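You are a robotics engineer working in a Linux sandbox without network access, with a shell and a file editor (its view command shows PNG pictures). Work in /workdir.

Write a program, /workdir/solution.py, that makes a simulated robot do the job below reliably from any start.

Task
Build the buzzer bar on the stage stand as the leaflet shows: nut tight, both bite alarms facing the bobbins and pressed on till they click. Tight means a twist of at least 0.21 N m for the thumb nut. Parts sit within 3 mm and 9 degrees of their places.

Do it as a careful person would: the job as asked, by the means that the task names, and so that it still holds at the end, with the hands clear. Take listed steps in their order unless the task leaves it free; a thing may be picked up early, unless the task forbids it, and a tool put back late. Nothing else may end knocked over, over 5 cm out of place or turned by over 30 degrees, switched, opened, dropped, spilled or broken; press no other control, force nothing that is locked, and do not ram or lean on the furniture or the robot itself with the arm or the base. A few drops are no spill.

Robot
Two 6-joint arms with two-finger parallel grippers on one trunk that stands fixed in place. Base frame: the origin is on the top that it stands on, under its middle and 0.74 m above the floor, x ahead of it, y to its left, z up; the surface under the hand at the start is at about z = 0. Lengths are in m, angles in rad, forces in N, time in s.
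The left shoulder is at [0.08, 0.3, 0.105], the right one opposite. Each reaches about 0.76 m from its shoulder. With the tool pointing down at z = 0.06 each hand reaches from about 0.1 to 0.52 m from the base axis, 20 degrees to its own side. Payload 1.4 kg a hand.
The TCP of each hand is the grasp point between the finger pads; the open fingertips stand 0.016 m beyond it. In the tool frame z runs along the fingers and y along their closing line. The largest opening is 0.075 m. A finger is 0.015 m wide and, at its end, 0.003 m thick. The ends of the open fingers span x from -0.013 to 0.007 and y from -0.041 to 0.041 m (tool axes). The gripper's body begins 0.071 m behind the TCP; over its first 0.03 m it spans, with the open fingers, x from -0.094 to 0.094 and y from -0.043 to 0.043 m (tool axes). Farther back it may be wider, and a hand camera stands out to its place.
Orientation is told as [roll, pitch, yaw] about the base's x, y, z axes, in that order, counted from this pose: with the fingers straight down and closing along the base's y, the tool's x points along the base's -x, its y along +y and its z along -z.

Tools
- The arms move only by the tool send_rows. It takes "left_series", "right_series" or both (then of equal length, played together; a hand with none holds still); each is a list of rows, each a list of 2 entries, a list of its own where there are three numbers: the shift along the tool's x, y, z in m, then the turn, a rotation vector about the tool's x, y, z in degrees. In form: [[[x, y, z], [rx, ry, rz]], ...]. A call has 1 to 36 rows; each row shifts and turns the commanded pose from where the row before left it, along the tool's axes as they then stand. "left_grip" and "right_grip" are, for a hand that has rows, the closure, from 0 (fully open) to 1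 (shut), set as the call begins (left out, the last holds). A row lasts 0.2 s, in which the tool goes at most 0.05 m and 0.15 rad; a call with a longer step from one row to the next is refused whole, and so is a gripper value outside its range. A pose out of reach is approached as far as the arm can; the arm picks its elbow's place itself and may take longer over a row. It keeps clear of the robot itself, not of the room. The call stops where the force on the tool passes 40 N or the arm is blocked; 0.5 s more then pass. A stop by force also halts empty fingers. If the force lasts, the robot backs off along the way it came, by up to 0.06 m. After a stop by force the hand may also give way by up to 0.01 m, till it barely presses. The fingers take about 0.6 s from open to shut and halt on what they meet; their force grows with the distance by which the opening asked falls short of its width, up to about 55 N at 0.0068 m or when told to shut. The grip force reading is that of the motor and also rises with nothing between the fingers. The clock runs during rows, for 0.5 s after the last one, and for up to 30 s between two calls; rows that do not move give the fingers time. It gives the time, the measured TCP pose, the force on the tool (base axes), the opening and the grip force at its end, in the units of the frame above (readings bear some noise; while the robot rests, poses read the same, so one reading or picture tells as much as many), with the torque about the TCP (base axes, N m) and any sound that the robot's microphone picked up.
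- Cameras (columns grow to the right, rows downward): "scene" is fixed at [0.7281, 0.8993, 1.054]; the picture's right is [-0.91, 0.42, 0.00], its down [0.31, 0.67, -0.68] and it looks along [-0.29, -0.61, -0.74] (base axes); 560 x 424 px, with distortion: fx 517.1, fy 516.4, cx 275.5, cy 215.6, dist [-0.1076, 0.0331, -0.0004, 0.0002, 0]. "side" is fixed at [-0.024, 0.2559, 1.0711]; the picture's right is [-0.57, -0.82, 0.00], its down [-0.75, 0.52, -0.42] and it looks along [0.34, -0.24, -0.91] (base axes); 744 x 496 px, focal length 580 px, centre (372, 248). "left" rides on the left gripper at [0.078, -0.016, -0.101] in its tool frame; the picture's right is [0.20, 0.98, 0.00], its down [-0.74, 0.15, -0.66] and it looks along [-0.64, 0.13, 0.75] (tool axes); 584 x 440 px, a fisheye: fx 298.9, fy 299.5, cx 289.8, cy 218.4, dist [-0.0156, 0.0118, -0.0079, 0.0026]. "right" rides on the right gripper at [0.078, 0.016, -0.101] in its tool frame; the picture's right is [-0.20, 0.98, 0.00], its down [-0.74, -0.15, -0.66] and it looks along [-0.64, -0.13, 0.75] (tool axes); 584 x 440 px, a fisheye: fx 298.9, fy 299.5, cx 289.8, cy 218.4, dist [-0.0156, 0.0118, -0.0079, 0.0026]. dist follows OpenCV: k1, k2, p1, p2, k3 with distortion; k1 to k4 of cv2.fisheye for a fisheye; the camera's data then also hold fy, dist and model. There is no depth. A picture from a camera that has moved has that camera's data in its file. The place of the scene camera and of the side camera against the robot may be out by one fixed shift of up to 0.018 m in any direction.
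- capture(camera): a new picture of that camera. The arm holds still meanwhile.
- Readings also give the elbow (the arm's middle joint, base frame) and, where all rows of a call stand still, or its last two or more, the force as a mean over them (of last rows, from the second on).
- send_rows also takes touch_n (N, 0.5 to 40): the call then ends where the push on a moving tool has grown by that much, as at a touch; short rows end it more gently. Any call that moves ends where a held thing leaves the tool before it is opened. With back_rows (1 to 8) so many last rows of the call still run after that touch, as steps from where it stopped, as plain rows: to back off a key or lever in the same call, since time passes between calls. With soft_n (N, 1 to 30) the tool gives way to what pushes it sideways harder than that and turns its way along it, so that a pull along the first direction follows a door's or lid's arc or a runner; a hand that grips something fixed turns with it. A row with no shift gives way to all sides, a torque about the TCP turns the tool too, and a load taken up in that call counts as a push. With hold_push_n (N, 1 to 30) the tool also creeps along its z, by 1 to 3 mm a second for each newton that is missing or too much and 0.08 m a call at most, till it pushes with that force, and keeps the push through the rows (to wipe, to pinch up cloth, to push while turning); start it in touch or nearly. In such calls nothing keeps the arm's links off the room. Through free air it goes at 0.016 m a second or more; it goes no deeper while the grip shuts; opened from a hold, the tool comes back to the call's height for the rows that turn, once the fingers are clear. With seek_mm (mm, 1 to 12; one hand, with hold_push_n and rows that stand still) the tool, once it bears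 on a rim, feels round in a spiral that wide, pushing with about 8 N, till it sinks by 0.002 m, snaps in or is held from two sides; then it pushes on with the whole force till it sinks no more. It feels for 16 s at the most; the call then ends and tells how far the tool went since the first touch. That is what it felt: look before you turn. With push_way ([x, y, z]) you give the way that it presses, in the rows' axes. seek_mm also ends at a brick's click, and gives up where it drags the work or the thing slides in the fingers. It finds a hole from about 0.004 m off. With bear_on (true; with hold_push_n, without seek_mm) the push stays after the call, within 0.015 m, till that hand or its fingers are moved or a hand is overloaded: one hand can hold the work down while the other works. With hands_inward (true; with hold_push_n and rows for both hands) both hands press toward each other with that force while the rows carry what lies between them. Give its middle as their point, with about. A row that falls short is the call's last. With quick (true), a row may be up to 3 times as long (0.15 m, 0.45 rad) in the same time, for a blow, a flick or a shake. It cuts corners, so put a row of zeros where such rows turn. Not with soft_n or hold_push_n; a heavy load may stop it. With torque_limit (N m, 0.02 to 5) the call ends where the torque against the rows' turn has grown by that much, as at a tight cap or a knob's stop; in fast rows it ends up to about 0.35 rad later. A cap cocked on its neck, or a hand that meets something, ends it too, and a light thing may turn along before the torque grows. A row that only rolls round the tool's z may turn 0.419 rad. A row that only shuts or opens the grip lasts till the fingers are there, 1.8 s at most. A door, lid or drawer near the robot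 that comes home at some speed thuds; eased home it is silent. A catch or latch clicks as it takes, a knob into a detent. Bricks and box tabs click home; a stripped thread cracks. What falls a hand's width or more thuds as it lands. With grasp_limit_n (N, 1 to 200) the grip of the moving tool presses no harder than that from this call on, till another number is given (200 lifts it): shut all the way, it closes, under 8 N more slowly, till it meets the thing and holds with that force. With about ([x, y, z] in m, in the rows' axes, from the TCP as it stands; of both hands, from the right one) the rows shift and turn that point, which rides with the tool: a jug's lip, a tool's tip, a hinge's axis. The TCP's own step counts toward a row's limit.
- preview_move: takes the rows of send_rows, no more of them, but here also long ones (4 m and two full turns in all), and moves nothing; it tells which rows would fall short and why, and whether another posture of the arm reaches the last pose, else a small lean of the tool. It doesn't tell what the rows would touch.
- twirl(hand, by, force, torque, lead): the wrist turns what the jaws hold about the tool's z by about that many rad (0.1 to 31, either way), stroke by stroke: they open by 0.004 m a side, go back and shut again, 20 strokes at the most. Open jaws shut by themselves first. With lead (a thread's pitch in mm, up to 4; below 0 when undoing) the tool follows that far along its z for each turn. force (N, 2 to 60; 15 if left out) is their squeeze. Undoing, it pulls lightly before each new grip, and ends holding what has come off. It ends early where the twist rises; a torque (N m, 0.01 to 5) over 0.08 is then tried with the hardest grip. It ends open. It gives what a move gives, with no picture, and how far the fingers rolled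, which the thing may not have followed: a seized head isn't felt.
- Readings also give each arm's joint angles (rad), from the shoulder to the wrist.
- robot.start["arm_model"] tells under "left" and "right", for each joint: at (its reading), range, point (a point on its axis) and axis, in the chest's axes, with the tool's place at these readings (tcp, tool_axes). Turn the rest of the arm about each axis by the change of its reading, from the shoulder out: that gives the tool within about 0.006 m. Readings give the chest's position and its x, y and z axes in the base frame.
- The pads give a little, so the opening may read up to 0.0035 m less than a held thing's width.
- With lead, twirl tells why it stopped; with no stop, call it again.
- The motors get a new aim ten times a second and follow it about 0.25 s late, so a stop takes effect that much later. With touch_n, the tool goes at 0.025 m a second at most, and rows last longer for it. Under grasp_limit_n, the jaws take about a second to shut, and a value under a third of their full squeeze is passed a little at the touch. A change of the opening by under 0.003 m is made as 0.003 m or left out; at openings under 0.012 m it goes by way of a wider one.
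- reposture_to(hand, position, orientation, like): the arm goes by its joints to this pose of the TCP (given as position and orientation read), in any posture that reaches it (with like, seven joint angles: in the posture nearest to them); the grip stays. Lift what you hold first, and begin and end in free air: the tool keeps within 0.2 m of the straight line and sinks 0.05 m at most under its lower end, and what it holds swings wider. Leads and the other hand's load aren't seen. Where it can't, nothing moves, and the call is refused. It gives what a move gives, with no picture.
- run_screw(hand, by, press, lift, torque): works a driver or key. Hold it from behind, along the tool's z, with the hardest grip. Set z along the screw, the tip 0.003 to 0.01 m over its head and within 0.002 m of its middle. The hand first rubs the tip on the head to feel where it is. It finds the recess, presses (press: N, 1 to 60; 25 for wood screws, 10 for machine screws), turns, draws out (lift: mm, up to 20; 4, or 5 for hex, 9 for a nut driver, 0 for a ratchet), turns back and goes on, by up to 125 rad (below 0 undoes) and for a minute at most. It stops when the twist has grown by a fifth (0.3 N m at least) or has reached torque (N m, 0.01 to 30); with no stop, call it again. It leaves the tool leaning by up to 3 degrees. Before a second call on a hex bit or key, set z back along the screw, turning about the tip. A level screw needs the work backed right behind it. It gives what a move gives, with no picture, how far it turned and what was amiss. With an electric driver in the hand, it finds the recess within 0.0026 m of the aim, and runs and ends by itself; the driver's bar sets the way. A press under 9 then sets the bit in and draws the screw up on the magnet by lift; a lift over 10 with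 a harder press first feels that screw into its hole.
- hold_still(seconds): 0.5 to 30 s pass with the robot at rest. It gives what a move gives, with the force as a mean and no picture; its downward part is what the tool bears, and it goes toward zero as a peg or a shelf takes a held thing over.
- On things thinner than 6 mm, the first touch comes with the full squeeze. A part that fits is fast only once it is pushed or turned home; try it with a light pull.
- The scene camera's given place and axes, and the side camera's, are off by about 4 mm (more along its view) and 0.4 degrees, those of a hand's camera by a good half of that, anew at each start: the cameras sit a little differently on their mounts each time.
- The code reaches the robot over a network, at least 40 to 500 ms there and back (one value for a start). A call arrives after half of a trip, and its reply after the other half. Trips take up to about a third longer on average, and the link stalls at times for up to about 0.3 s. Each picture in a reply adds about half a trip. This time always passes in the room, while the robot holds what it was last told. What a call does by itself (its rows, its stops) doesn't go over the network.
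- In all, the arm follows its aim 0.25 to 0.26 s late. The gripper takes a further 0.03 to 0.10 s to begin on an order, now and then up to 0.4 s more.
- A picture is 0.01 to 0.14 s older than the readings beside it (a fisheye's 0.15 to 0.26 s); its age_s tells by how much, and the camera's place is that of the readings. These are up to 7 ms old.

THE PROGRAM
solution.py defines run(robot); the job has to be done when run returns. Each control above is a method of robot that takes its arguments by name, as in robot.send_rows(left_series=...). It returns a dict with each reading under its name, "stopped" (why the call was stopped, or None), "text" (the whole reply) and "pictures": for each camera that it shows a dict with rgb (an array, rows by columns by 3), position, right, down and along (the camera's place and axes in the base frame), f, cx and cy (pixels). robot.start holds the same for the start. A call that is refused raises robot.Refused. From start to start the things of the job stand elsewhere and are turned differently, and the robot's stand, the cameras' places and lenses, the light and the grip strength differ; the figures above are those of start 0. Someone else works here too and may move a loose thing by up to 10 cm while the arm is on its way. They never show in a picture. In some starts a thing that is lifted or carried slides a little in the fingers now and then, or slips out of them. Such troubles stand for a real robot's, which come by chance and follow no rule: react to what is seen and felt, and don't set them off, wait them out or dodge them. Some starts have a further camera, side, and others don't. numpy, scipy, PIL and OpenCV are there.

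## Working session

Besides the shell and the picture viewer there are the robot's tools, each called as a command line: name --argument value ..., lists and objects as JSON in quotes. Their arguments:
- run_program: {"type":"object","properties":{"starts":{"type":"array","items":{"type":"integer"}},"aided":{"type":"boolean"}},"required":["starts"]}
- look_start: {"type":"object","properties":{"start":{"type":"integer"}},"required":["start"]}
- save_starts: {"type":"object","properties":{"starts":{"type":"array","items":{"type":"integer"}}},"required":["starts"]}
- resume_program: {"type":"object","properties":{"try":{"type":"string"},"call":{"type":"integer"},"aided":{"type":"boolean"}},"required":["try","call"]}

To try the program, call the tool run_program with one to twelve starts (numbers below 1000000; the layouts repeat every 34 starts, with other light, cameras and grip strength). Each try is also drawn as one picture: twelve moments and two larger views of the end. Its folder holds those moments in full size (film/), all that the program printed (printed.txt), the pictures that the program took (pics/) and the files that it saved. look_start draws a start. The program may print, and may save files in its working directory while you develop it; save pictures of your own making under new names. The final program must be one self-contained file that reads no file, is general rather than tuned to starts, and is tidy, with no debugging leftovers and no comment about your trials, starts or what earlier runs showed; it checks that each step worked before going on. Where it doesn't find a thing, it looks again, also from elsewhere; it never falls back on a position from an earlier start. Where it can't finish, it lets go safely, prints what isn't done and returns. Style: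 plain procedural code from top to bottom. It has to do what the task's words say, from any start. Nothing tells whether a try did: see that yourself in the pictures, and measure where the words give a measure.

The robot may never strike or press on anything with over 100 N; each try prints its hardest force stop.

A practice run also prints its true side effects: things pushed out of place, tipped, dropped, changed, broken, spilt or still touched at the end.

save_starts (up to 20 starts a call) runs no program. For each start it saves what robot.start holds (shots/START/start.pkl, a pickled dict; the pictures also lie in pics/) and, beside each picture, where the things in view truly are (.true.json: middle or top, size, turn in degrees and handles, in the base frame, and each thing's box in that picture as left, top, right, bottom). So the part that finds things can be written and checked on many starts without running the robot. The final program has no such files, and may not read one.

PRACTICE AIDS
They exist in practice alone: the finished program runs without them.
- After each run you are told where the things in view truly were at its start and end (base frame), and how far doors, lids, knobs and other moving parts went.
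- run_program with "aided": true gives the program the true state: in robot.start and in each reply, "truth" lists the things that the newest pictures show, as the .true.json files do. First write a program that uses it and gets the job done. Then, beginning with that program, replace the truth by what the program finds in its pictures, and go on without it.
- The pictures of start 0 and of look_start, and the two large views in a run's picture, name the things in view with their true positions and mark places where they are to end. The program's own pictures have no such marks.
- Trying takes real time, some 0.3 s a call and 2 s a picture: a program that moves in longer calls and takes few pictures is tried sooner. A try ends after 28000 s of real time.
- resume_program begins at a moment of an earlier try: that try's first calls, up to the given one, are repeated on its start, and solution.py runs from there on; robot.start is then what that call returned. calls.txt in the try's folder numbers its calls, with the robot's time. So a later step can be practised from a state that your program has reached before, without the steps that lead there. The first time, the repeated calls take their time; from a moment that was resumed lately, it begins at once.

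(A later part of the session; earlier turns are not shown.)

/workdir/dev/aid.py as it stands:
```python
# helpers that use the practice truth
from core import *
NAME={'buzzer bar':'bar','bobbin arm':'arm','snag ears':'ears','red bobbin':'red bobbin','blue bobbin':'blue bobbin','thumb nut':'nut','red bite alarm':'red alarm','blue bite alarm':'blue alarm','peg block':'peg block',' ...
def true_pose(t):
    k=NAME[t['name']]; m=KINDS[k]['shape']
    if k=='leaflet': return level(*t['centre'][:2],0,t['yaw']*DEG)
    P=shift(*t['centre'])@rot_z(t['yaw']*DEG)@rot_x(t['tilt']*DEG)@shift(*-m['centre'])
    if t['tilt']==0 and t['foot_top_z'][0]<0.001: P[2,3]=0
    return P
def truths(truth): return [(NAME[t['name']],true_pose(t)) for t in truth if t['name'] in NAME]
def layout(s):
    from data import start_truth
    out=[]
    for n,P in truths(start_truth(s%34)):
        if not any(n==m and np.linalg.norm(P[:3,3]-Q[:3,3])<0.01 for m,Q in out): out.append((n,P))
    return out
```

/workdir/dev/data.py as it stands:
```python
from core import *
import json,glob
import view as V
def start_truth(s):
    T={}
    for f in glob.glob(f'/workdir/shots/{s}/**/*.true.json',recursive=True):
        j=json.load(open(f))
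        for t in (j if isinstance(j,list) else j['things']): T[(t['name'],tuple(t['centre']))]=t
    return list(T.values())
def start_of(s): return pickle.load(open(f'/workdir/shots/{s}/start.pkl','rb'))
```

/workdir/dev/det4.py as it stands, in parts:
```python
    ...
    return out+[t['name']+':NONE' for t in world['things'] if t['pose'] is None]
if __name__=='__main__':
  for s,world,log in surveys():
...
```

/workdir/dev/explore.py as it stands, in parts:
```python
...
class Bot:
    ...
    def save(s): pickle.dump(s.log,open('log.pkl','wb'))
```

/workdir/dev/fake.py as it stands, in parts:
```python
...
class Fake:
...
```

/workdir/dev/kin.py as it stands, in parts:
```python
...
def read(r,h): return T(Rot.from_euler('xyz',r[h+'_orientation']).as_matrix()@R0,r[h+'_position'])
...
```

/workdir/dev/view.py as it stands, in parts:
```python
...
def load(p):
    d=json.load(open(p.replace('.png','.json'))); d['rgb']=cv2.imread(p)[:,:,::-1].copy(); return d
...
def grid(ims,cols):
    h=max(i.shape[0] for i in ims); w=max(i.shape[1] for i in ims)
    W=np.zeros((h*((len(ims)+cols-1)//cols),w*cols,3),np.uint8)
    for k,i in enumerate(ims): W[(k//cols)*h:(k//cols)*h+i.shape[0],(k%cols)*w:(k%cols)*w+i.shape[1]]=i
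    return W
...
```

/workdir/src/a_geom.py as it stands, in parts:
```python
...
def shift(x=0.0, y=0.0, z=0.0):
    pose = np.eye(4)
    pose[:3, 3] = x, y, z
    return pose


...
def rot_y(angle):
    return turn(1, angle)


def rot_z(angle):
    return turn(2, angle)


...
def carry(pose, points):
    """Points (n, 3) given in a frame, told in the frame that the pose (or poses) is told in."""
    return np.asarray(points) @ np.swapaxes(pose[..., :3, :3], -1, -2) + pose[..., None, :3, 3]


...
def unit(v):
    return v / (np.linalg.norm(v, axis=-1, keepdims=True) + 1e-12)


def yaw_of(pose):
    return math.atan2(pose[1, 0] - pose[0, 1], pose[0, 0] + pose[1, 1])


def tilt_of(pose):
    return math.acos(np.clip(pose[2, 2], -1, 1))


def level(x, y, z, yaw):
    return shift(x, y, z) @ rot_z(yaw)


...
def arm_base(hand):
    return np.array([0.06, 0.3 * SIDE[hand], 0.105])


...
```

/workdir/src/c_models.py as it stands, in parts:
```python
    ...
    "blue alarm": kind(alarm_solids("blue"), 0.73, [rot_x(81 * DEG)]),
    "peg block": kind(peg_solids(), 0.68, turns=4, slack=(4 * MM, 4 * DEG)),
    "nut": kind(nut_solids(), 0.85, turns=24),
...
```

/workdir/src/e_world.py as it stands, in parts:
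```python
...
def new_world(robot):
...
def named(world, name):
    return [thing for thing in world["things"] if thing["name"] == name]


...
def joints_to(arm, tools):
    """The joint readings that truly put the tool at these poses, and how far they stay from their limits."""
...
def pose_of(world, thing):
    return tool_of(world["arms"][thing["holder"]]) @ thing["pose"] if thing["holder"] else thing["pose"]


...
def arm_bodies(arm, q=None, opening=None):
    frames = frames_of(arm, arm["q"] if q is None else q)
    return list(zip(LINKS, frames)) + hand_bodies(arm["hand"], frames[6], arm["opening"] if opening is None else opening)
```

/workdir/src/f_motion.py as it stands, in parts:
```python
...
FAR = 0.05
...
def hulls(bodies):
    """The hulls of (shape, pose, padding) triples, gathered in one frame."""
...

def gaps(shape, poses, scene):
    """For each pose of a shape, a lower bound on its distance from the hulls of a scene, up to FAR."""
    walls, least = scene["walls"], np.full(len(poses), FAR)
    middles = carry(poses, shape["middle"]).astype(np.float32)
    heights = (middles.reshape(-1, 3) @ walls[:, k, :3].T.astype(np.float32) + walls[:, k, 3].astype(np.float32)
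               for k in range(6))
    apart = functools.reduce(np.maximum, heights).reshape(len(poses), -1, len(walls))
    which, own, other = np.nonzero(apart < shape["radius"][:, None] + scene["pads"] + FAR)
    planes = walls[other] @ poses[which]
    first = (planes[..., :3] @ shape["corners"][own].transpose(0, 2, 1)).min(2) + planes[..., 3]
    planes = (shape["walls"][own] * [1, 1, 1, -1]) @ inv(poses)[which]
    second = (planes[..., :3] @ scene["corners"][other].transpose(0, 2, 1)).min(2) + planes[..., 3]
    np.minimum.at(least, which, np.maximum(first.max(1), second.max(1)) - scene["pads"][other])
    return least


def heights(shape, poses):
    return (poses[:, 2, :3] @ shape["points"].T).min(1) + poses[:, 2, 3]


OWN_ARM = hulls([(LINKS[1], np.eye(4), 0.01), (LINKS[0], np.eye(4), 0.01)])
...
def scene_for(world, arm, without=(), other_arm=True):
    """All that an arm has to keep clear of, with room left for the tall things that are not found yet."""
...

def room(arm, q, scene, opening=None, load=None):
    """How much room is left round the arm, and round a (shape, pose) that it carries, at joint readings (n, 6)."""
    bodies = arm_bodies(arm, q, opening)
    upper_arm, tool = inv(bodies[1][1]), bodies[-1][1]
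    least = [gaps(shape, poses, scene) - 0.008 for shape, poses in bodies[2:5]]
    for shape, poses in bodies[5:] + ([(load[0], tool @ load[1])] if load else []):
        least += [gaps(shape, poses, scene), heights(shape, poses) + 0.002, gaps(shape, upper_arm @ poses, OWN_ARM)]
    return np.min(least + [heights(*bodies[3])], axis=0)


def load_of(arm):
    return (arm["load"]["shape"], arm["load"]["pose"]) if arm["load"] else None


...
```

```bash
cd /workdir
cat > src/j_grips.py <<'E'


# ---------------------------------------------------------------- ways to hold the things

def grips(point, width, yaws, pitches, effort, seats=True):
    """Tool poses in a thing's frame that pinch it at a point (mm), from above or pitched about the closing line."""
    found = []
    for yaw, pitch in itertools.product(np.array(yaws) * DEG, np.array(pitches) * DEG):
        sin, cos = abs(math.sin(pitch)), math.cos(pitch)
        depth = max(3, 16 - (point[2] - 1.2 - 5.3 * sin) / cos) if cos > 0.3 else 3
        pad = shift(-5 * math.sin(pitch) * MM * (depth > 3), 0, -depth * MM)
        found.append(dict(pose=level(*np.array(point) * MM, yaw) @ rot_y(-pitch) @ DOWN @ pad, width=width * MM,
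                          effort=effort + 0.6 * sin ** 2, seats=seats))
    return found


def all_grips():
    """The closing line lies along y at yaw 0. Grips that don't seat a thing only serve to bring it nearer."""
    leaning, round_about = range(-45, 46, 5), range(-140, 141, 7)
    bar = grips((0, 0, 6.4), 28.6, (0, 180), leaning, 0)
    for s in (-1, 1):
        bar += grips((85 * s, -30, 30), 9.8, (90, 270), leaning[::2], 1.5, False)
        bar += grips((40 * s, -12.4, 6.4), 12.8, (-27.7 * s, 180 - 27.7 * s), leaning[::2], 0.5, False)
    arm = grips((0, 0, 3.4), 25.6, (90, 270), leaning, 0)
    arm += grips((0, -58, 3.4), 18.8, [y + a for y in (90, 270) for a in (-45, 0, 45)], leaning[::2], 0.7, False)
    ears = [grip for z in (40, 65, 90) for grip in grips((0, 24, z), 41.2, (90, 270), range(-56, 57, 7), z / 200)]
    for s in (-1, 1):
        ears += grips((18 * s, 24, 80), 5.2, (0, 180), range(-56, 57, 14), 1.0, False)
    alarm = [grip for z in (28, 40, 52) for grip in grips((0, 0, z), 41.4, (90, 270), round_about, abs(z - 40) / 100)]
    bobbin = grips((0, 0, 17), 19.2, (0,), round_about, 0)
    return {"bar": bar, "arm": arm, "ears": ears, "nut": grips((0, 0, 6.5), 29.4, (0,), leaning, 0),
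            "red alarm": alarm, "blue alarm": alarm, "red bobbin": bobbin, "blue bobbin": bobbin}


GRIPS = all_grips()
STAND_OFF = 0.04
SLACKS = (0.022, 0.014, 0.009)


def twins(thing, pose):
    return pose @ rot_z(np.arange(thing["turns"]) * 2 * math.pi / thing["turns"])


def backed(tools, distance):
    """Tool poses drawn back from a grip, half along the fingers and half upward."""
    out = tools.copy()
    out[..., :3, 3] += distance * unit(UP - tools[..., :3, 2])
    return out


def lifted(poses, height):
    return shift(0, 0, height) @ poses


def strain(arm, tools, rise):
    """How hard it is for an arm to hold a thing at these tool poses, to lift it by so much and to draw back empty."""
    margin = np.min([joints_to(arm, poses)[1] for poses in (tools, backed(tools, STAND_OFF), lifted(tools, rise))], axis=0)
    lowest = np.min([heights(shape, poses.reshape(-1, 4, 4)) for shape, poses in
                     ((FINGERS[1], tools), (FINGERS[-1], tools), (PALMS[arm["hand"]], lifted(tools, -0.008)))], axis=0)
    return np.where((margin > 0.05) & (lowest.reshape(margin.shape) > -0.001), 0.03 / np.maximum(margin - 0.02, 0.01), np.inf)


def elbow_room(world, arm, thing, pose, grip, rise):
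    """The room round a hand that takes or leaves a thing at a pose, and the opening that leaves the most."""
    tool = pose @ grip["pose"]
    others = scene_for(world, arm, [thing], other_arm=False)
    around = joined(others, hulls([(thing["shape"], pose, -0.004)]))
    empty = joints_to(arm, np.array([backed(tool, d) for d in np.linspace(0, STAND_OFF, 4)]))[0]
    full = joints_to(arm, np.array([lifted(tool, h) for h in np.linspace(0, rise, 3)]))[0]
    spare, opening = max((min(room(arm, empty, around, grip["width"] + slack, floor=FAR).min(), slack / 2 + 0.004),
                          grip["width"] + slack) for slack in SLACKS)
    return min(spare, room(arm, full, others, grip["width"], floor=FAR).min()), opening


def best_hold(world, arm, thing, poses, costs, grip, rise):
    """Of the twins of a pose, with their strains for one grip, the best with room for the hand."""
    best = dict(cost=np.inf)
    for k in np.argsort(costs)[:12]:
        if costs[k] < best["cost"] - 0.05:
            spare, opening = elbow_room(world, arm, thing, poses[k], grip, rise)
            cost = costs[k] + 0.004 / (spare - 0.001) - 0.28 if spare > 0.0025 else np.inf
            if cost < best["cost"]:
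                best = dict(cost=cost, pose=poses[k], opening=opening, rise=rise)
    return best


def strains(arm, thing, pose, rise):
    """For each twin of a pose and each grip."""
    return strain(arm, twins(thing, pose)[:, None] @ np.array([grip["pose"] for grip in GRIPS[thing["name"]]]), rise)


def best_move(world, thing, start, end, rise, seating, hands=HANDS, bound=np.inf):
    """The best arm and grip to take a thing from one pose to another, where it comes down from a height."""
    offers, best = [], None
    for hand in hands:
        arm = world["arms"][hand]
        first, second = strains(arm, thing, start, LIFT), strains(arm, thing, end, rise)
        offers += [(grip["effort"] + first[:, k].min() + second[:, k].min(), arm, grip, first[:, k], second[:, k])
                   for k, grip in enumerate(GRIPS[thing["name"]]) if grip["seats"] or not seating]
    for least, arm, grip, first, second in sorted(offers, key=lambda offer: offer[0]):
        if least >= bound - 0.05:
            break
        take = best_hold(world, arm, thing, twins(thing, start), first, grip, LIFT)
        if take["cost"] + second.min() + grip["effort"] < bound:
            leave = best_hold(world, arm, thing, twins(thing, end), second, grip, rise)
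            if grip["effort"] + take["cost"] + leave["cost"] < bound:
                bound = grip["effort"] + take["cost"] + leave["cost"]
                best = dict(cost=bound, arm=arm, grip=grip, take=take, leave=leave, seating=seating)
    return best


LIFT = 0.02


def free_places(world, thing, count):
    """Random poses in which a thing would stand on the table near the stand, well clear of all else."""
    rng = world["rng"]
    poses = rot_z(rng.uniform(-math.pi, math.pi, count))
    spots = np.c_[rng.uniform(-0.3, 0.3, count), rng.uniform(-0.2, 0.1, count), np.zeros(count)]
    poses[:, :2, 3] = carry(named(world, "stand")[0]["pose"], spots)[:, :2]
    scene = scene_for(world, world["arms"]["left"], [thing], other_arm=False)
    return poses[gaps(thing["shape"], poses, scene) > 0.03]


def plan_for(world, thing, goal, rise):
    """The next move on a thing's way to its seat: straight there, or to a place where it can be gripped anew."""
    start, best = thing["pose"], best_move(world, thing, thing["pose"], goal, rise, True)
    bound = best["cost"] - 1.2 if best else np.inf
    if bound < 0.6:
        return best
    effort, seats = np.array([(grip["effort"], 0 if grip["seats"] else np.inf) for grip in GRIPS[thing["name"]]]).T
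    arms, offers = list(world["arms"].values()), []
    before = [strains(arm, thing, start, LIFT).min(0) + effort for arm in arms]
    after = [strains(arm, thing, goal, rise).min(0) + effort + seats for arm in arms]
    for arm, takes, leaves in zip(arms, before, after):
        for costs, pose, height in ((takes, start, LIFT), (leaves, goal, rise)):
            table = strains(arm, thing, pose, height)
            for k in np.flatnonzero(np.isfinite(costs)):
                costs[k] = effort[k] + best_hold(world, arm, thing, twins(thing, pose), table[:, k], GRIPS[thing["name"]][k], height)["cost"]
    for place in free_places(world, thing, 500 if thing["turns"] == 1 else 60):
        there = np.array([strains(arm, thing, place, LIFT).min(0) for arm in arms])
        offers.append(((there + before).min() + min((there + after).min(), 9), place))
    for least, place in sorted(offers, key=lambda offer: offer[0])[:12]:
        if least < bound - 0.1:
            first = best_move(world, thing, start, place, LIFT, False)
            second = first and best_move(world, thing, place, goal, rise, True)
            cost = first["cost"] + (second["cost"] if second else 9) if first else np.inf
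            if cost < bound:
                bound, best = cost, dict(first, total=cost)
    return best
E
python - <<'E'
p='/workdir/src/f_motion.py'; s=open(p).read()
s=s.replace('''def gaps(shape''','''def joined(*scenes):
    return {key: np.concatenate([scene[key] for scene in scenes]) for key in scenes[0]}


def gaps(shape''')
a=s.index('def room(');b=s.index('def load_of')
s=s[:a]+'''def room(arm, q, scene, opening=None, load=None, floor=0.002):
    """How much room is left round the arm, and round a (shape, pose) that it carries, at joint readings (n, 6).
    For the fingers and the load, the table counts as lying lower by the floor."""
    bodies = arm_bodies(arm, q, opening)
    upper_arm, tool = inv(bodies[1][1]), bodies[-1][1]
    least = [gaps(shape, poses, scene) - 0.008 for shape, poses in bodies[2:5]]
    for shape, poses in bodies[5:] + ([(load[0], tool @ load[1])] if load else []):
        least += [gaps(shape, poses, scene), heights(shape, poses) + floor, gaps(shape, upper_arm @ poses, OWN_ARM)]
    return np.min(least + [heights(*bodies[3]), heights(*bodies[7])], axis=0)


'''+s[b:]
open(p,'w').write(s)
E
cat > src/k_steps.py <<'E'


# ---------------------------------------------------------------- the leaflet's steps
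# Each: the part, the step whose part bears it, its place on that part (mm), and how far above it the post ends.

STEPS = [
    ("bar", None, (0, 0, 61.5), 29.5),
    ("nut", None, (0, 0, 74.4), 16.6),
    ("arm", 0, (-85, -30, 13), 30.7),
    ("arm", 0, (85, -30, 13), 30.7),
    ("ears", 0, (-85, -30, 20), 23.7),
    ("ears", 0, (85, -30, 20), 23.7),
    ("red alarm", 0, (-85, -30, 27), 16.7),
    ("blue alarm", 0, (85, -30, 27), 16.7),
    ("red bobbin", 2, (0, -58, 7), 20.4),
    ("blue bobbin", 3, (0, -58, 7), 20.4),
]
HOVER = 0.014
E
cat > dev/plan1.py <<'E'
from fake import *
def true_world(s):
    world=new_world(Fake(s)); T=layout(s); L=[P for n,P in T if n=='leaflet'][0]
    for n,P in T:
        t=[t for t in named(world,n) if t['pose'] is None]
        if t: put(world,t[0],P,np.zeros(6),P)
    pegs=[P for n,P in T if n=='peg block']
    if len(pegs)<2: return None
    yaw=round(yaw_of(L)/(np.pi/4))*np.pi/4
    S=level(*(pegs[0][:2,3]+pegs[1][:2,3])/2,0,yaw)@shift(0,-0.02,0); put(world,named(world,'stand')[0],S,np.zeros(6),S)
    for t in world['things']:
        if t['pose'] is None: put(world,t,shift(3,3,0),np.zeros(6),np.eye(4)); t['sure']=False
    return world
def describe(world,t,m):
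    if not m: return 'NONE r=%.2f'%min(np.linalg.norm(t['pose'][:2,3]-arm_base(h)[:2]) for h in HANDS)
    g=m['grip']['pose']; p=np.degrees(np.arctan2(g[2,0],-g[2,2]))
    return f"{m['arm']['hand'][0]}{p:.0f}:{m['cost']:.1f}"+('' if m['seating'] else '>')
if __name__=='__main__':
  for s in map(int,sys.argv[1:]):
    world=true_world(s)
    if not world: print(s,'no pegs'); continue
    done=[]; line=[]; t0=time.time()
    for name,on,at,top in STEPS:
        base=named(world,'stand')[0] if on is None else done[on]; goal=base['pose']@shift(*np.array(at)*MM)
        ts=[t for t in named(world,name) if not any(t is d for d in done)]; t=min(ts,key=lambda t:np.linalg.norm(t['pose'][:3,3]-goal[:3,3])); txt=name[:5].strip()+'='
        for k in range(3 if t['sure'] else 0):
            m=plan_for(world,t,goal,top*MM+HOVER); txt+=describe(world,t,m)
            if not m or m['seating']: break
            t['pose']=m['leave']['pose']
        t['pose']=goal; done.append(t); line.append(txt)
    print(s,f'{time.time()-t0:.0f}s',*line,flush=True)
E
cd dev; timeout 550 python plan1.py 0 1 2 3 4 5
```

```text
0 27s bar=r-5:0.3>l-45:2.5 nut=l-45:2.2 arm=l-45:2.3 arm=l-45:2.6 ears=l-14:0.5>r-49:0.7 ears=r0:0.6>l-49:0.7 red a=r42:0.4>l-42:0.9 blue=r42:0.5>l-42:0.7 red b=l0:1.4 blue=l-21:0.2>r0:1.3
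1 13s bar=r-45:2.5 nut=r-45:2.2 arm=r-45:3.2 arm=l-5:0.1>r-45:2.3 ears=l-28:0.6 ears=r-28:0.6 red a=NONE r=0.37 blue=r-42:0.5>l-42:0.8 red b=l0:1.3 blue=r0:1.3
2 60s bar=r-45:2.7 nut=l-45:3.3 arm=l-45:1.5>l-45:2.3 arm=l-35:2.0>r-45:2.6 ears=l-14:1.2 ears=r-21:1.1>l-21:0.6 red a=NONE r=0.23 blue=r35:0.5>l-42:1.0 red b=l7:2.0 blue=r7:0.3>l7:1.7
3 22s bar=l-10:0.2>r-45:2.4 nut=r-45:2.1 arm=r0:0.1>l-45:2.3 arm=l-45:2.4 ears=l-21:1.1 ears=l21:0.8>l-28:0.7 red a=NONE r=0.60 blue=NONE r=0.37 red b=NONE r=0.44 blue=NONE r=0.32
4 19s bar=r-10:0.2>l-45:2.4 nut=r-45:2.2 arm=l-5:0.3>r-45:2.3 arm=r-45:3.2 ears=r-49:0.7 ears=r21:0.6>r-21:0.6 red a=NONE r=0.28 blue=r28:0.5>r-42:0.8 red b=r14:2.2 blue=r0:1.3
5 15s bar=r-45:2.6 nut=l-45:2.2 arm=NONE r=0.13 arm=l0:0.7>l-45:2.5 ears=l21:0.6>l-21:0.6 ears=l-14:1.0 red a=l-56:1.2>r-21:0.2>l-35:2.0 blue=NONE r=0.38 red b=l7:1.9 blue=l0:1.3
```

```bash
cd /workdir/dev; cat > plan2.py <<'E'
from plan1 import *
for s in range(34):
    w=true_world(s)
    if not w: print(s,'-',end=' | '); continue
    S=named(w,'stand')[0]['pose']; print(s,S[:2,3].round(2),round(yaw_of(S)/DEG),[round(np.linalg.norm(S[:2,3]-arm_base(h)[:2]),2) for h in HANDS],end=' | ')
print()
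w=true_world(0); arm=w['arms']['left']; S=named(w,'stand')[0]['pose']
b=np.arctan2(*(S[:2,3]-arm_base('left')[:2])[::-1])
for z in (0.088,0.108,0.12):
  for lean in (0,10,20):
    print(z,lean,[ (joints_to(arm,level(*S[:2,3],z,b)@rot_y(-lean*DEG)@rot_z(r*DEG)@DOWN)[1]).round(2) for r in (0,30,45,60,75,90,105)])
print(joints_to(arm,level(*S[:2,3],0.088,b)@DOWN)[0])
E
python plan2.py
```

```text
0 [ 0.37 -0.  ] -90 [np.float64(0.43), np.float64(0.43)] | 1 [ 0.37 -0.  ] -90 [np.float64(0.43), np.float64(0.43)] | 2 [0.33 0.16] -135 [np.float64(0.31), np.float64(0.54)] | 3 [ 0.37 -0.02] -135 [np.float64(0.44), np.float64(0.42)] | 4 [ 0.38 -0.07] -90 [np.float64(0.49), np.float64(0.39)] | 5 [0.32 0.25] -90 [np.float64(0.26), np.float64(0.61)] | 6 [0.4  0.16] -135 [np.float64(0.37), np.float64(0.58)] | 7 [0.31 0.09] -135 [np.float64(0.33), np.float64(0.46)] | 8 [0.26 0.09] -135 [np.float64(0.29), np.float64(0.44)] | 9 [0.33 0.02] -135 [np.float64(0.39), np.float64(0.42)] | 10 [0.45 0.08] -135 [np.float64(0.45), np.float64(0.54)] | 11 [ 0.37 -0.  ] -90 [np.float64(0.43), np.float64(0.43)] | 12 [ 0.32 -0.13] -90 [np.float64(0.51), np.float64(0.31)] | 13 [ 0.41 -0.  ] -90 [np.float64(0.47), np.float64(0.46)] | 14 [0.4  0.16] -135 [np.float64(0.37), np.float64(0.58)] | 15 [0.4  0.09] -135 [np.float64(0.4), np.float64(0.52)] | 16 [0.37 0.06] -135 [np.float64(0.39), np.float64(0.47)] | 17 [0.37 0.06] -135 [np.float64(0.39), np.float64(0.47)] | 18 [ 0.37 -0.  ] -90 [np.float64(0.43), np.float64(0.43)] | 19 [0.33 0.16] -135 [np.float64(0.31), np.float64(0.54)] | 20 [0.37 0.06] -135 [np.float64(0.39), np.float64(0.47)] | 21 [ 0.37 -0.  ] -90 [np.float64(0.43), np.float64(0.43)] | 22 [ 0.37 -0.  ] -90 [np.float64(0.43), np.float64(0.43)] | 23 [0.4  0.09] -135 [np.float64(0.4), np.float64(0.52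)] | 24 [0.4  0.09] -135 [np.float64(0.4), np.float64(0.52)] | 25 [0.37 0.13] -135 [np.float64(0.35), np.float64(0.53)] | 26 [ 0.38 -0.01] -90 [np.float64(0.45), np.float64(0.43)] | 27 [0.36 0.  ] -90 [np.float64(0.43), np.float64(0.43)] | 28 [0.4  0.09] -135 [np.float64(0.4), np.float64(0.52)] | 29 [ 0.37 -0.  ] -90 [np.float64(0.43), np.float64(0.43)] | 30 [ 0.38 -0.03] -90 [np.float64(0.46), np.float64(0.41)] | 31 [0.25 0.03] -135 [np.float64(0.33), np.float64(0.38)] | 32 - | 33 [ 0.43 -0.04] -90 [np.float64(0.5), np.float64(0.45)] | 
0.088 0 [np.float64(-0.06), np.float64(-0.02), np.float64(0.02), np.float64(0.06), np.float64(0.11), np.float64(0.15), np.float64(0.18)]
0.088 10 [np.float64(0.31), np.float64(0.33), np.float64(0.35), np.float64(0.38), np.float64(0.41), np.float64(0.44), np.float64(0.33)]
0.088 20 [np.float64(0.6), np.float64(0.62), np.float64(0.64), np.float64(0.66), np.float64(0.69), np.float64(0.6), np.float64(0.34)]
0.108 0 [np.float64(-0.29), np.float64(-0.15), np.float64(-0.09), np.float64(-0.04), np.float64(0.01), np.float64(0.06), np.float64(0.1)]
0.108 10 [np.float64(0.22), np.float64(0.24), np.float64(0.27), np.float64(0.3), np.float64(0.33), np.float64(0.36), np.float64(0.33)]
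0.108 20 [np.float64(0.52), np.float64(0.54), np.float64(0.56), np.float64(0.58), np.float64(0.61), np.float64(0.6), np.float64(0.34)]
0.12 0 [np.float64(-0.31), np.float64(-0.31), np.float64(-0.18), np.float64(-0.11), np.float64(-0.05), np.float64(0.0), np.float64(0.04)]
0.12 10 [np.float64(0.16), np.float64(0.19), np.float64(0.21), np.float64(0.24), np.float64(0.28), np.float64(0.31), np.float64(0.33)]
0.12 20 [np.float64(0.47), np.float64(0.49), np.float64(0.51), np.float64(0.54), np.float64(0.56), np.float64(0.59), np.float64(0.34)]
[-0.769  0.932  0.615  1.595 -0.     0.   ]
```

```bash
cd /workdir; python - <<'E'
p='/workdir/src/j_grips.py'; s=open(p).read()
a=s.index('def elbow_room(');b=s.index('def strains(')
s=s[:a]+'''def elbow_room(world, arm, thing, pose, grip, rise):
    """The room round a hand that takes or leaves a thing at a pose, and the opening that leaves the most.
    What lies just under the fingertips only has to stay untouched."""
    tool = pose @ grip["pose"]
    others = scene_for(world, arm, [thing], other_arm=False)
    around = joined(others, hulls([(thing["shape"], lifted(pose, 0.005), -0.005)]))
    empty = joints_to(arm, np.array([tool] + [backed(lifted(tool, 0.005), d) for d in np.linspace(0, STAND_OFF, 4)]))[0]
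    full = joints_to(arm, np.array([tool, lifted(tool, 0.005), lifted(tool, rise / 2), lifted(tool, rise)]))[0]

    def least(q, scene, opening):
        spare = room(arm, q, scene, opening, floor=FAR)
        return spare[1:].min() if spare[0] > 0.0003 else -1

    best = (-1, OPEN)
    for slack in SLACKS:
        if slack / 2 + 0.004 > best[0]:
            best = max(best, (min(least(empty, around, grip["width"] + slack), slack / 2 + 0.004), grip["width"] + slack))
    return best[0] > 0 and min(best[0], least(full, others, grip["width"])), best[1]


def best_hold(world, arm, thing, poses, costs, grip, rise):
    """Of the twins of a pose, with their strains for one grip, the best with room for the hand."""
    best = dict(cost=np.inf)
    for k in np.argsort(costs)[:12]:
        if costs[k] < best["cost"] - 0.25:
            spare, opening = elbow_room(world, arm, thing, poses[k], grip, rise)
            cost = costs[k] + 0.002 / (spare - 0.001) - 0.14 if spare > 0.002 else np.inf
            if cost < best["cost"]:
                best = dict(cost=cost, pose=poses[k], opening=opening, rise=rise)
    return best


'''+s[b:]
s=s.replace("if bound < 0.6:","if bound < 0.9:")
open(p,'w').write(s)
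E
cd dev; (timeout 550 python plan1.py 0 1 2 3 4 5 6 7 8 9 10 11 12 13 14 15 16 > /tmp/p1.txt &  timeout 550 python plan1.py 17 18 19 20 21 22 23 24 25 26 27 28 29 30 31 33 > /tmp/p2.txt; wait); cat /tmp/p1.txt /tmp/p2.txt
```

```text
0 8s bar=r-15:0.7 nut=r-20:0.4 arm=l-35:0.5 arm=l-30:0.7 ears=l-14:0.5>r-49:0.7 ears=r0:0.6>l-49:0.6 red a=r35:0.4>l-42:0.6 blue=r35:0.4>l-42:0.6 red b=l-28:0.4 blue=r-28:0.6
1 4s bar=l-20:0.4 nut=l-35:0.4 arm=r-45:1.0 arm=r-10:0.6 ears=l-28:0.6 ears=r-28:0.6 red a=NONE r=0.37 blue=r-42:0.4>l-42:0.6 red b=l-28:0.4 blue=l-28:0.4
2 8s bar=l0:0.5 nut=l5:0.8 arm=l-45:1.2>l-20:0.4 arm=l-45:1.2>l-20:0.4 ears=l-14:1.1 ears=r-21:0.8>l-21:0.6 red a=NONE r=0.23 blue=r35:0.5>l-42:0.7 red b=l28:0.5 blue=l35:1.0
3 16s bar=l0:0.2>r-25:0.4 nut=l-20:0.4 arm=l-25:0.4 arm=l-25:0.4 ears=l-21:1.1 ears=l14:0.7>l-28:0.6 red a=NONE r=0.60 blue=NONE r=0.37 red b=NONE r=0.44 blue=NONE r=0.32
4 5s bar=l-30:0.5 nut=r-20:0.4 arm=l-15:0.7 arm=r-35:1.0 ears=r-49:0.6 ears=r14:0.6>r-21:0.6 red a=NONE r=0.28 blue=r28:0.5>r-42:0.6 red b=r14:0.5 blue=r-28:0.4
5 6s bar=l-10:0.4 nut=l-15:0.4 arm=NONE r=0.13 arm=l-5:0.3>l-5:0.5 ears=l-14:1.6 ears=l-14:1.0 red a=l-56:1.1>l-7:0.2>l-35:1.0 blue=NONE r=0.38 red b=l14:0.6 blue=l14:0.4
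6 6s bar=l0:0.5 nut=l-20:0.4 arm=l-35:0.6 arm=l-15:0.4 ears=l-28:0.6 ears=r14:0.7>l-21:0.6 red a=l35:0.6>l-42:0.7 blue=NONE r=0.16 red b=l-28:0.4 blue=l14:1.0
7 8s bar=l-5:0.5 nut=r-25:0.4 arm=r-30:0.4>l-10:0.5 arm=r-15:0.9>l-20:0.4 ears=l-49:0.7 ears=r14:1.4 red a=NONE r=0.55 blue=r-56:0.7>l-42:0.6 red b=l-35:0.5 blue=l-28:0.4
8 14s bar=r-25:0.4 nut=r-25:0.4 arm=l0:0.6 arm=l35:1.4>l5:1.0>l-20:0.5 ears=l-21:0.6 ears=l-14:0.8 red a=l42:1.1>l-42:0.7 blue=NONE r=0.32 red b=l7:0.6 blue=l21:0.5
9 8s bar=l-5:0.7 nut=l-35:0.5 arm=l-10:0.2>l-15:0.4 arm=r-10:1.3 ears=r21:0.4>l-28:0.6 ears=l-49:0.9 red a=NONE r=0.56 blue=NONE r=0.28 red b=l-42:0.7 blue=l7:0.5
10 7s bar=r-35:0.5 nut=l-25:0.4 arm=l-45:1.4>l-30:0.5 arm=l-30:0.4 ears=l-49:0.6 ears=l14:0.6>l-28:0.6 red a=l-56:1.0>l-21:0.4>l-42:0.6 blue=NONE r=0.20 red b=l-28:0.4 blue=l-28:0.4
11 7s bar=l-15:0.6 nut=r-20:0.5 arm=l-10:0.5 arm=r-35:2.5>r-20:0.4 ears=r-49:0.6 ears=r-28:0.6 red a=NONE r=0.36 blue=l35:0.3>r-42:0.5 red b=l-28:0.4 blue=r-28:0.4
12 6s bar=r-5:0.5 nut=r-20:0.4 arm=r-5:0.5 arm=r5:1.1 ears=l-49:0.7 ears=r-28:0.6 red a=l-56:0.8>r-42:0.6 blue=r35:0.5>r-42:0.9 red b=r14:0.5 blue=r7:0.7
13 7s bar=l-25:0.5 nut=r-25:0.4 arm=r-45:0.9>l-20:0.4 arm=l-35:0.6>r-20:0.4 ears=l-49:0.6 ears=l-7:0.5>r-28:0.6 red a=l-56:0.7>r-42:0.6 blue=NONE r=0.38 red b=l-28:0.4 blue=r-28:0.4
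14 8s bar=l-20:0.5 nut=l-20:0.4 arm=l-25:0.4 arm=l-15:0.6 ears=l-42:1.4>l-21:0.7 ears=r-21:0.5>l-21:0.6 red a=l35:0.5>l-42:1.1 blue=r35:0.5>l-42:0.6 red b=NONE r=0.40 blue=l-28:0.4
15 7s bar=l5:0.6 nut=l-35:0.5 arm=l0:0.8>l-20:0.4 arm=l-15:0.3>l-15:0.4 ears=l-14:0.6>l-28:0.7 ears=l-28:0.6 red a=NONE r=0.45 blue=NONE r=0.38 red b=l21:0.6 blue=l7:0.6
16 8s bar=r-25:0.4 nut=l-25:0.4 arm=NONE r=0.33 arm=l-35:0.5 ears=l-28:0.6 ears=l-49:0.7 red a=NONE r=0.39 blue=r42:0.6>l-35:1.1 red b=l-28:0.4 blue=r35:0.6
17 10s bar=l0:0.6 nut=r-25:0.4 arm=NONE r=0.46 arm=r-15:1.2>l-15:0.4 ears=l-28:0.6 ears=l-28:0.6 red a=NONE r=0.25 blue=l35:0.4>l-42:0.7 red b=l35:0.7 blue=l-28:0.4
18 13s bar=l-15:0.6 nut=NONE r=0.40 arm=l-10:0.3>r-40:0.5 arm=r-25:0.5 ears=l-14:0.5>r-49:0.7 ears=r-28:0.6 red a=l-49:1.3>r-42:0.6 blue=r35:0.3>l-42:0.6 red b=r-28:0.5 blue=r-49:0.7
19 10s bar=l-10:0.5 nut=l-15:0.4 arm=l-20:0.4 arm=l-20:0.5 ears=l-28:0.7 ears=r-14:0.6>l-21:0.6 red a=l49:0.9>l-35:1.0 blue=NONE r=0.41 red b=l-28:0.4 blue=NONE r=0.24
20 12s bar=l0:0.6 nut=r-25:0.4 arm=l-30:0.5 arm=l-10:0.2>l-15:0.2>l-15:0.2> ears=r-56:0.9>l-28:0.6 ears=r-14:1.2>l-21:0.6 red a=NONE r=0.49 blue=r49:0.7>r-7:0.2>l-42:0.5 red b=l-28:0.4 blue=l14:0.4
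21 11s bar=r-5:0.2>l-20:0.5 nut=l-35:0.5 arm=r-25:0.2>l-20:0.4 arm=r-20:0.4 ears=l-28:0.6 ears=r-28:0.6 red a=l-42:1.3>r-42:0.6 blue=NONE r=0.32 red b=NONE r=0.33 blue=r28:0.5
22 8s bar=r-15:0.6 nut=r-25:0.4 arm=l35:0.5>l-15:0.4 arm=l-35:0.5 ears=r-42:0.8 ears=l-14:0.5>r-28:0.6 red a=NONE r=0.39 blue=NONE r=0.32 red b=l-35:0.7 blue=r21:0.5
23 13s bar=l5:0.6 nut=l-15:0.4 arm=l-25:0.4 arm=l-5:0.1>l-5:0.1>l-5:0.1> ears=r-14:1.2>l-28:0.7 ears=l-21:0.6>l-21:0.6 red a=NONE r=0.42 blue=r-56:1.0>l-42:0.6 red b=l-7:0.5>l-28:0.4 blue=l-42:0.6
24 11s bar=l-20:0.6 nut=r-30:0.5 arm=l35:1.3>l-45:0.7 arm=r0:0.3>l-20:0.4 ears=l14:0.6>l-28:0.6 ears=l7:0.7>l-21:0.6 red a=l-42:0.9>l-35:1.3 blue=l56:1.2>l7:0.3>l-42:0.6 red b=l-49:0.9 blue=l21:0.5
25 11s bar=l-15:0.5 nut=r-40:0.5 arm=l-5:0.2>l-20:0.4 arm=l0:0.9 ears=l-21:0.6>l-21:0.7 ears=l-28:1.2>l-21:0.6 red a=NONE r=0.42 blue=NONE r=0.44 red b=l-35:0.5 blue=NONE r=0.28
26 13s bar=l0:0.3>r-25:0.4 nut=r-20:0.4 arm=l15:0.4>l-15:0.4 arm=r-20:0.5 ears=l21:0.5>r-49:0.6 ears=r-21:0.6 red a=l35:1.4>r-42:0.6 blue=NONE r=0.39 red b=NONE r=0.34 blue=l28:0.6
27 7s bar=r-20:0.5 nut=l-20:0.4 arm=l0:0.9 arm=r-5:0.9>r-20:0.4 ears=l-21:0.7 ears=r-21:1.1 red a=l-42:1.2>r-42:0.6 blue=NONE r=0.34 red b=l-28:0.5 blue=r14:0.4
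28 12s bar=l-20:0.6 nut=l-45:0.7 arm=l-15:0.9>l-20:0.4 arm=l-10:0.6 ears=l-21:0.7>l-28:0.7 ears=r-14:0.5>l-21:0.6 red a=NONE r=0.40 blue=l35:0.7>l-35:1.3 red b=NONE r=0.35 blue=l-28:0.4
29 6s bar=l-25:0.4 nut=r-15:0.5 arm=l-5:0.2>l-10:0.5 arm=r-15:0.2>r-10:0.5 ears=l-28:0.6 ears=r-28:0.6 red a=r42:0.5>l-42:0.6 blue=NONE r=0.40 red b=l-28:0.5 blue=r-28:0.4
30 8s bar=r-20:0.5 nut=r-45:0.6 arm=l-30:0.5 arm=r5:0.2>r-15:0.4 ears=l14:0.6>r-49:0.6 ears=r-21:0.5>l-49:0.7 red a=NONE r=0.37 blue=NONE r=0.43 red b=l-28:0.4 blue=r-28:0.5
31 14s bar=l-5:1.9>l-5:0.5 nut=l-10:0.5 arm=l-30:0.3>l-10:0.5 arm=r20:0.6 ears=r-28:0.6>l-21:0.6 ears=l-35:0.7 red a=l35:0.4>l-35:1.0 blue=NONE r=0.15 red b=l14:0.5 blue=l-28:0.4
33 9s bar=l-5:0.2>r-25:0.5 nut=NONE r=0.49 arm=NONE r=0.37 arm=l-5:0.1>r-20:0.4 ears=r-49:0.7 ears=r-28:0.7 red a=NONE r=0.35 blue=NONE r=0.36 red b=r-28:0.4 blue=r-28:0.4
```

```bash
cd /workdir/dev; cat > top.py <<'E'
from plan1 import *
def topview(world,c,half,n=300,extra=()):
    im=np.full((n,n,3),255,np.uint8); B=[(t['shape'],pose_of(world,t)) for t in world['things'] if t['pose'] is not None]+[(FIXTURES,np.eye(4))]+list(extra)
    for sh,P in B:
        for co,pt in zip(carry(P,sh['corners']),sh['paint']):
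            u=np.int32(np.c_[-(co[:,1]-c[1]),-(co[:,0]-c[0])]/half*n/2+n/2)
            cv2.polylines(im,[cv2.convexHull(u)],True,{RED:(255,0,0),BLUE:(0,0,255),STEEL:(0,150,0),6:(200,150,0)}.get(pt,(0,0,0)),1)
    return im
if __name__=='__main__':
    import view as V
    out=[]
    for s,name in ((3,'red bobbin'),(3,'blue bobbin'),(5,'arm'),(14,'red bobbin'),(16,'arm'),(17,'arm'),(18,'nut'),(19,'blue bobbin'),(21,'red bobbin'),(25,'blue bobbin'),(26,'red bobbin'),(28,'red bobbin'),(33,'nut'),(33,'arm'),(20,'arm')):
        w=true_world(s); ts=named(w,name); 
        t=min(ts,key=lambda t:gaps(t['shape'],t['pose'][None],scene_for(w,w['arms']['left'],[t],False))[0])
        im=topview(w,t['pose'][:2,3],0.15); cv2.putText(im,f'{s} {name} {t["pose"][:3,3].round(2)}',(0,12),0,0.45,(255,0,255)); out.append(im)
    V.save(V.grid(out,5))
E
python top.py; python - <<'E'
from plan1 import *
for s in range(34): print(s,[(n[:6],round(tilt_of(P)/DEG),round(P[2,3]*1e3)) for n,P in layout(s) if n!='leaflet' and (abs(tilt_of(P)/DEG-(81 if 'alarm' in n else 0))>2.5 or ('alarm' not in n and P[2,3]>0.001))],end=' ')
E
```

```text
0 [] 1 [] 2 [] 3 [('blue a', 94, 23)] 4 [('blue a', 67, 12)] 5 [] 6 [] 7 [] 8 [] 9 [] 10 [] 11 [] 12 [] 13 [('blue a', 89, 24)] 14 [] 15 [('blue a', 98, 27)] 16 [] 17 [] 18 [] 19 [] 20 [('blue a', 95, 24)] 21 [] 22 [] 23 [] 24 [] 25 [] 26 [] 27 [('blue a', 102, 30)] 28 [('red al', 85, 18)] 29 [('blue a', 96, 25)] 30 [('red al', 102, 31), ('blue a', 92, 22)] 31 [] 32 [('red al', 96, 24)] 33 [] 
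```

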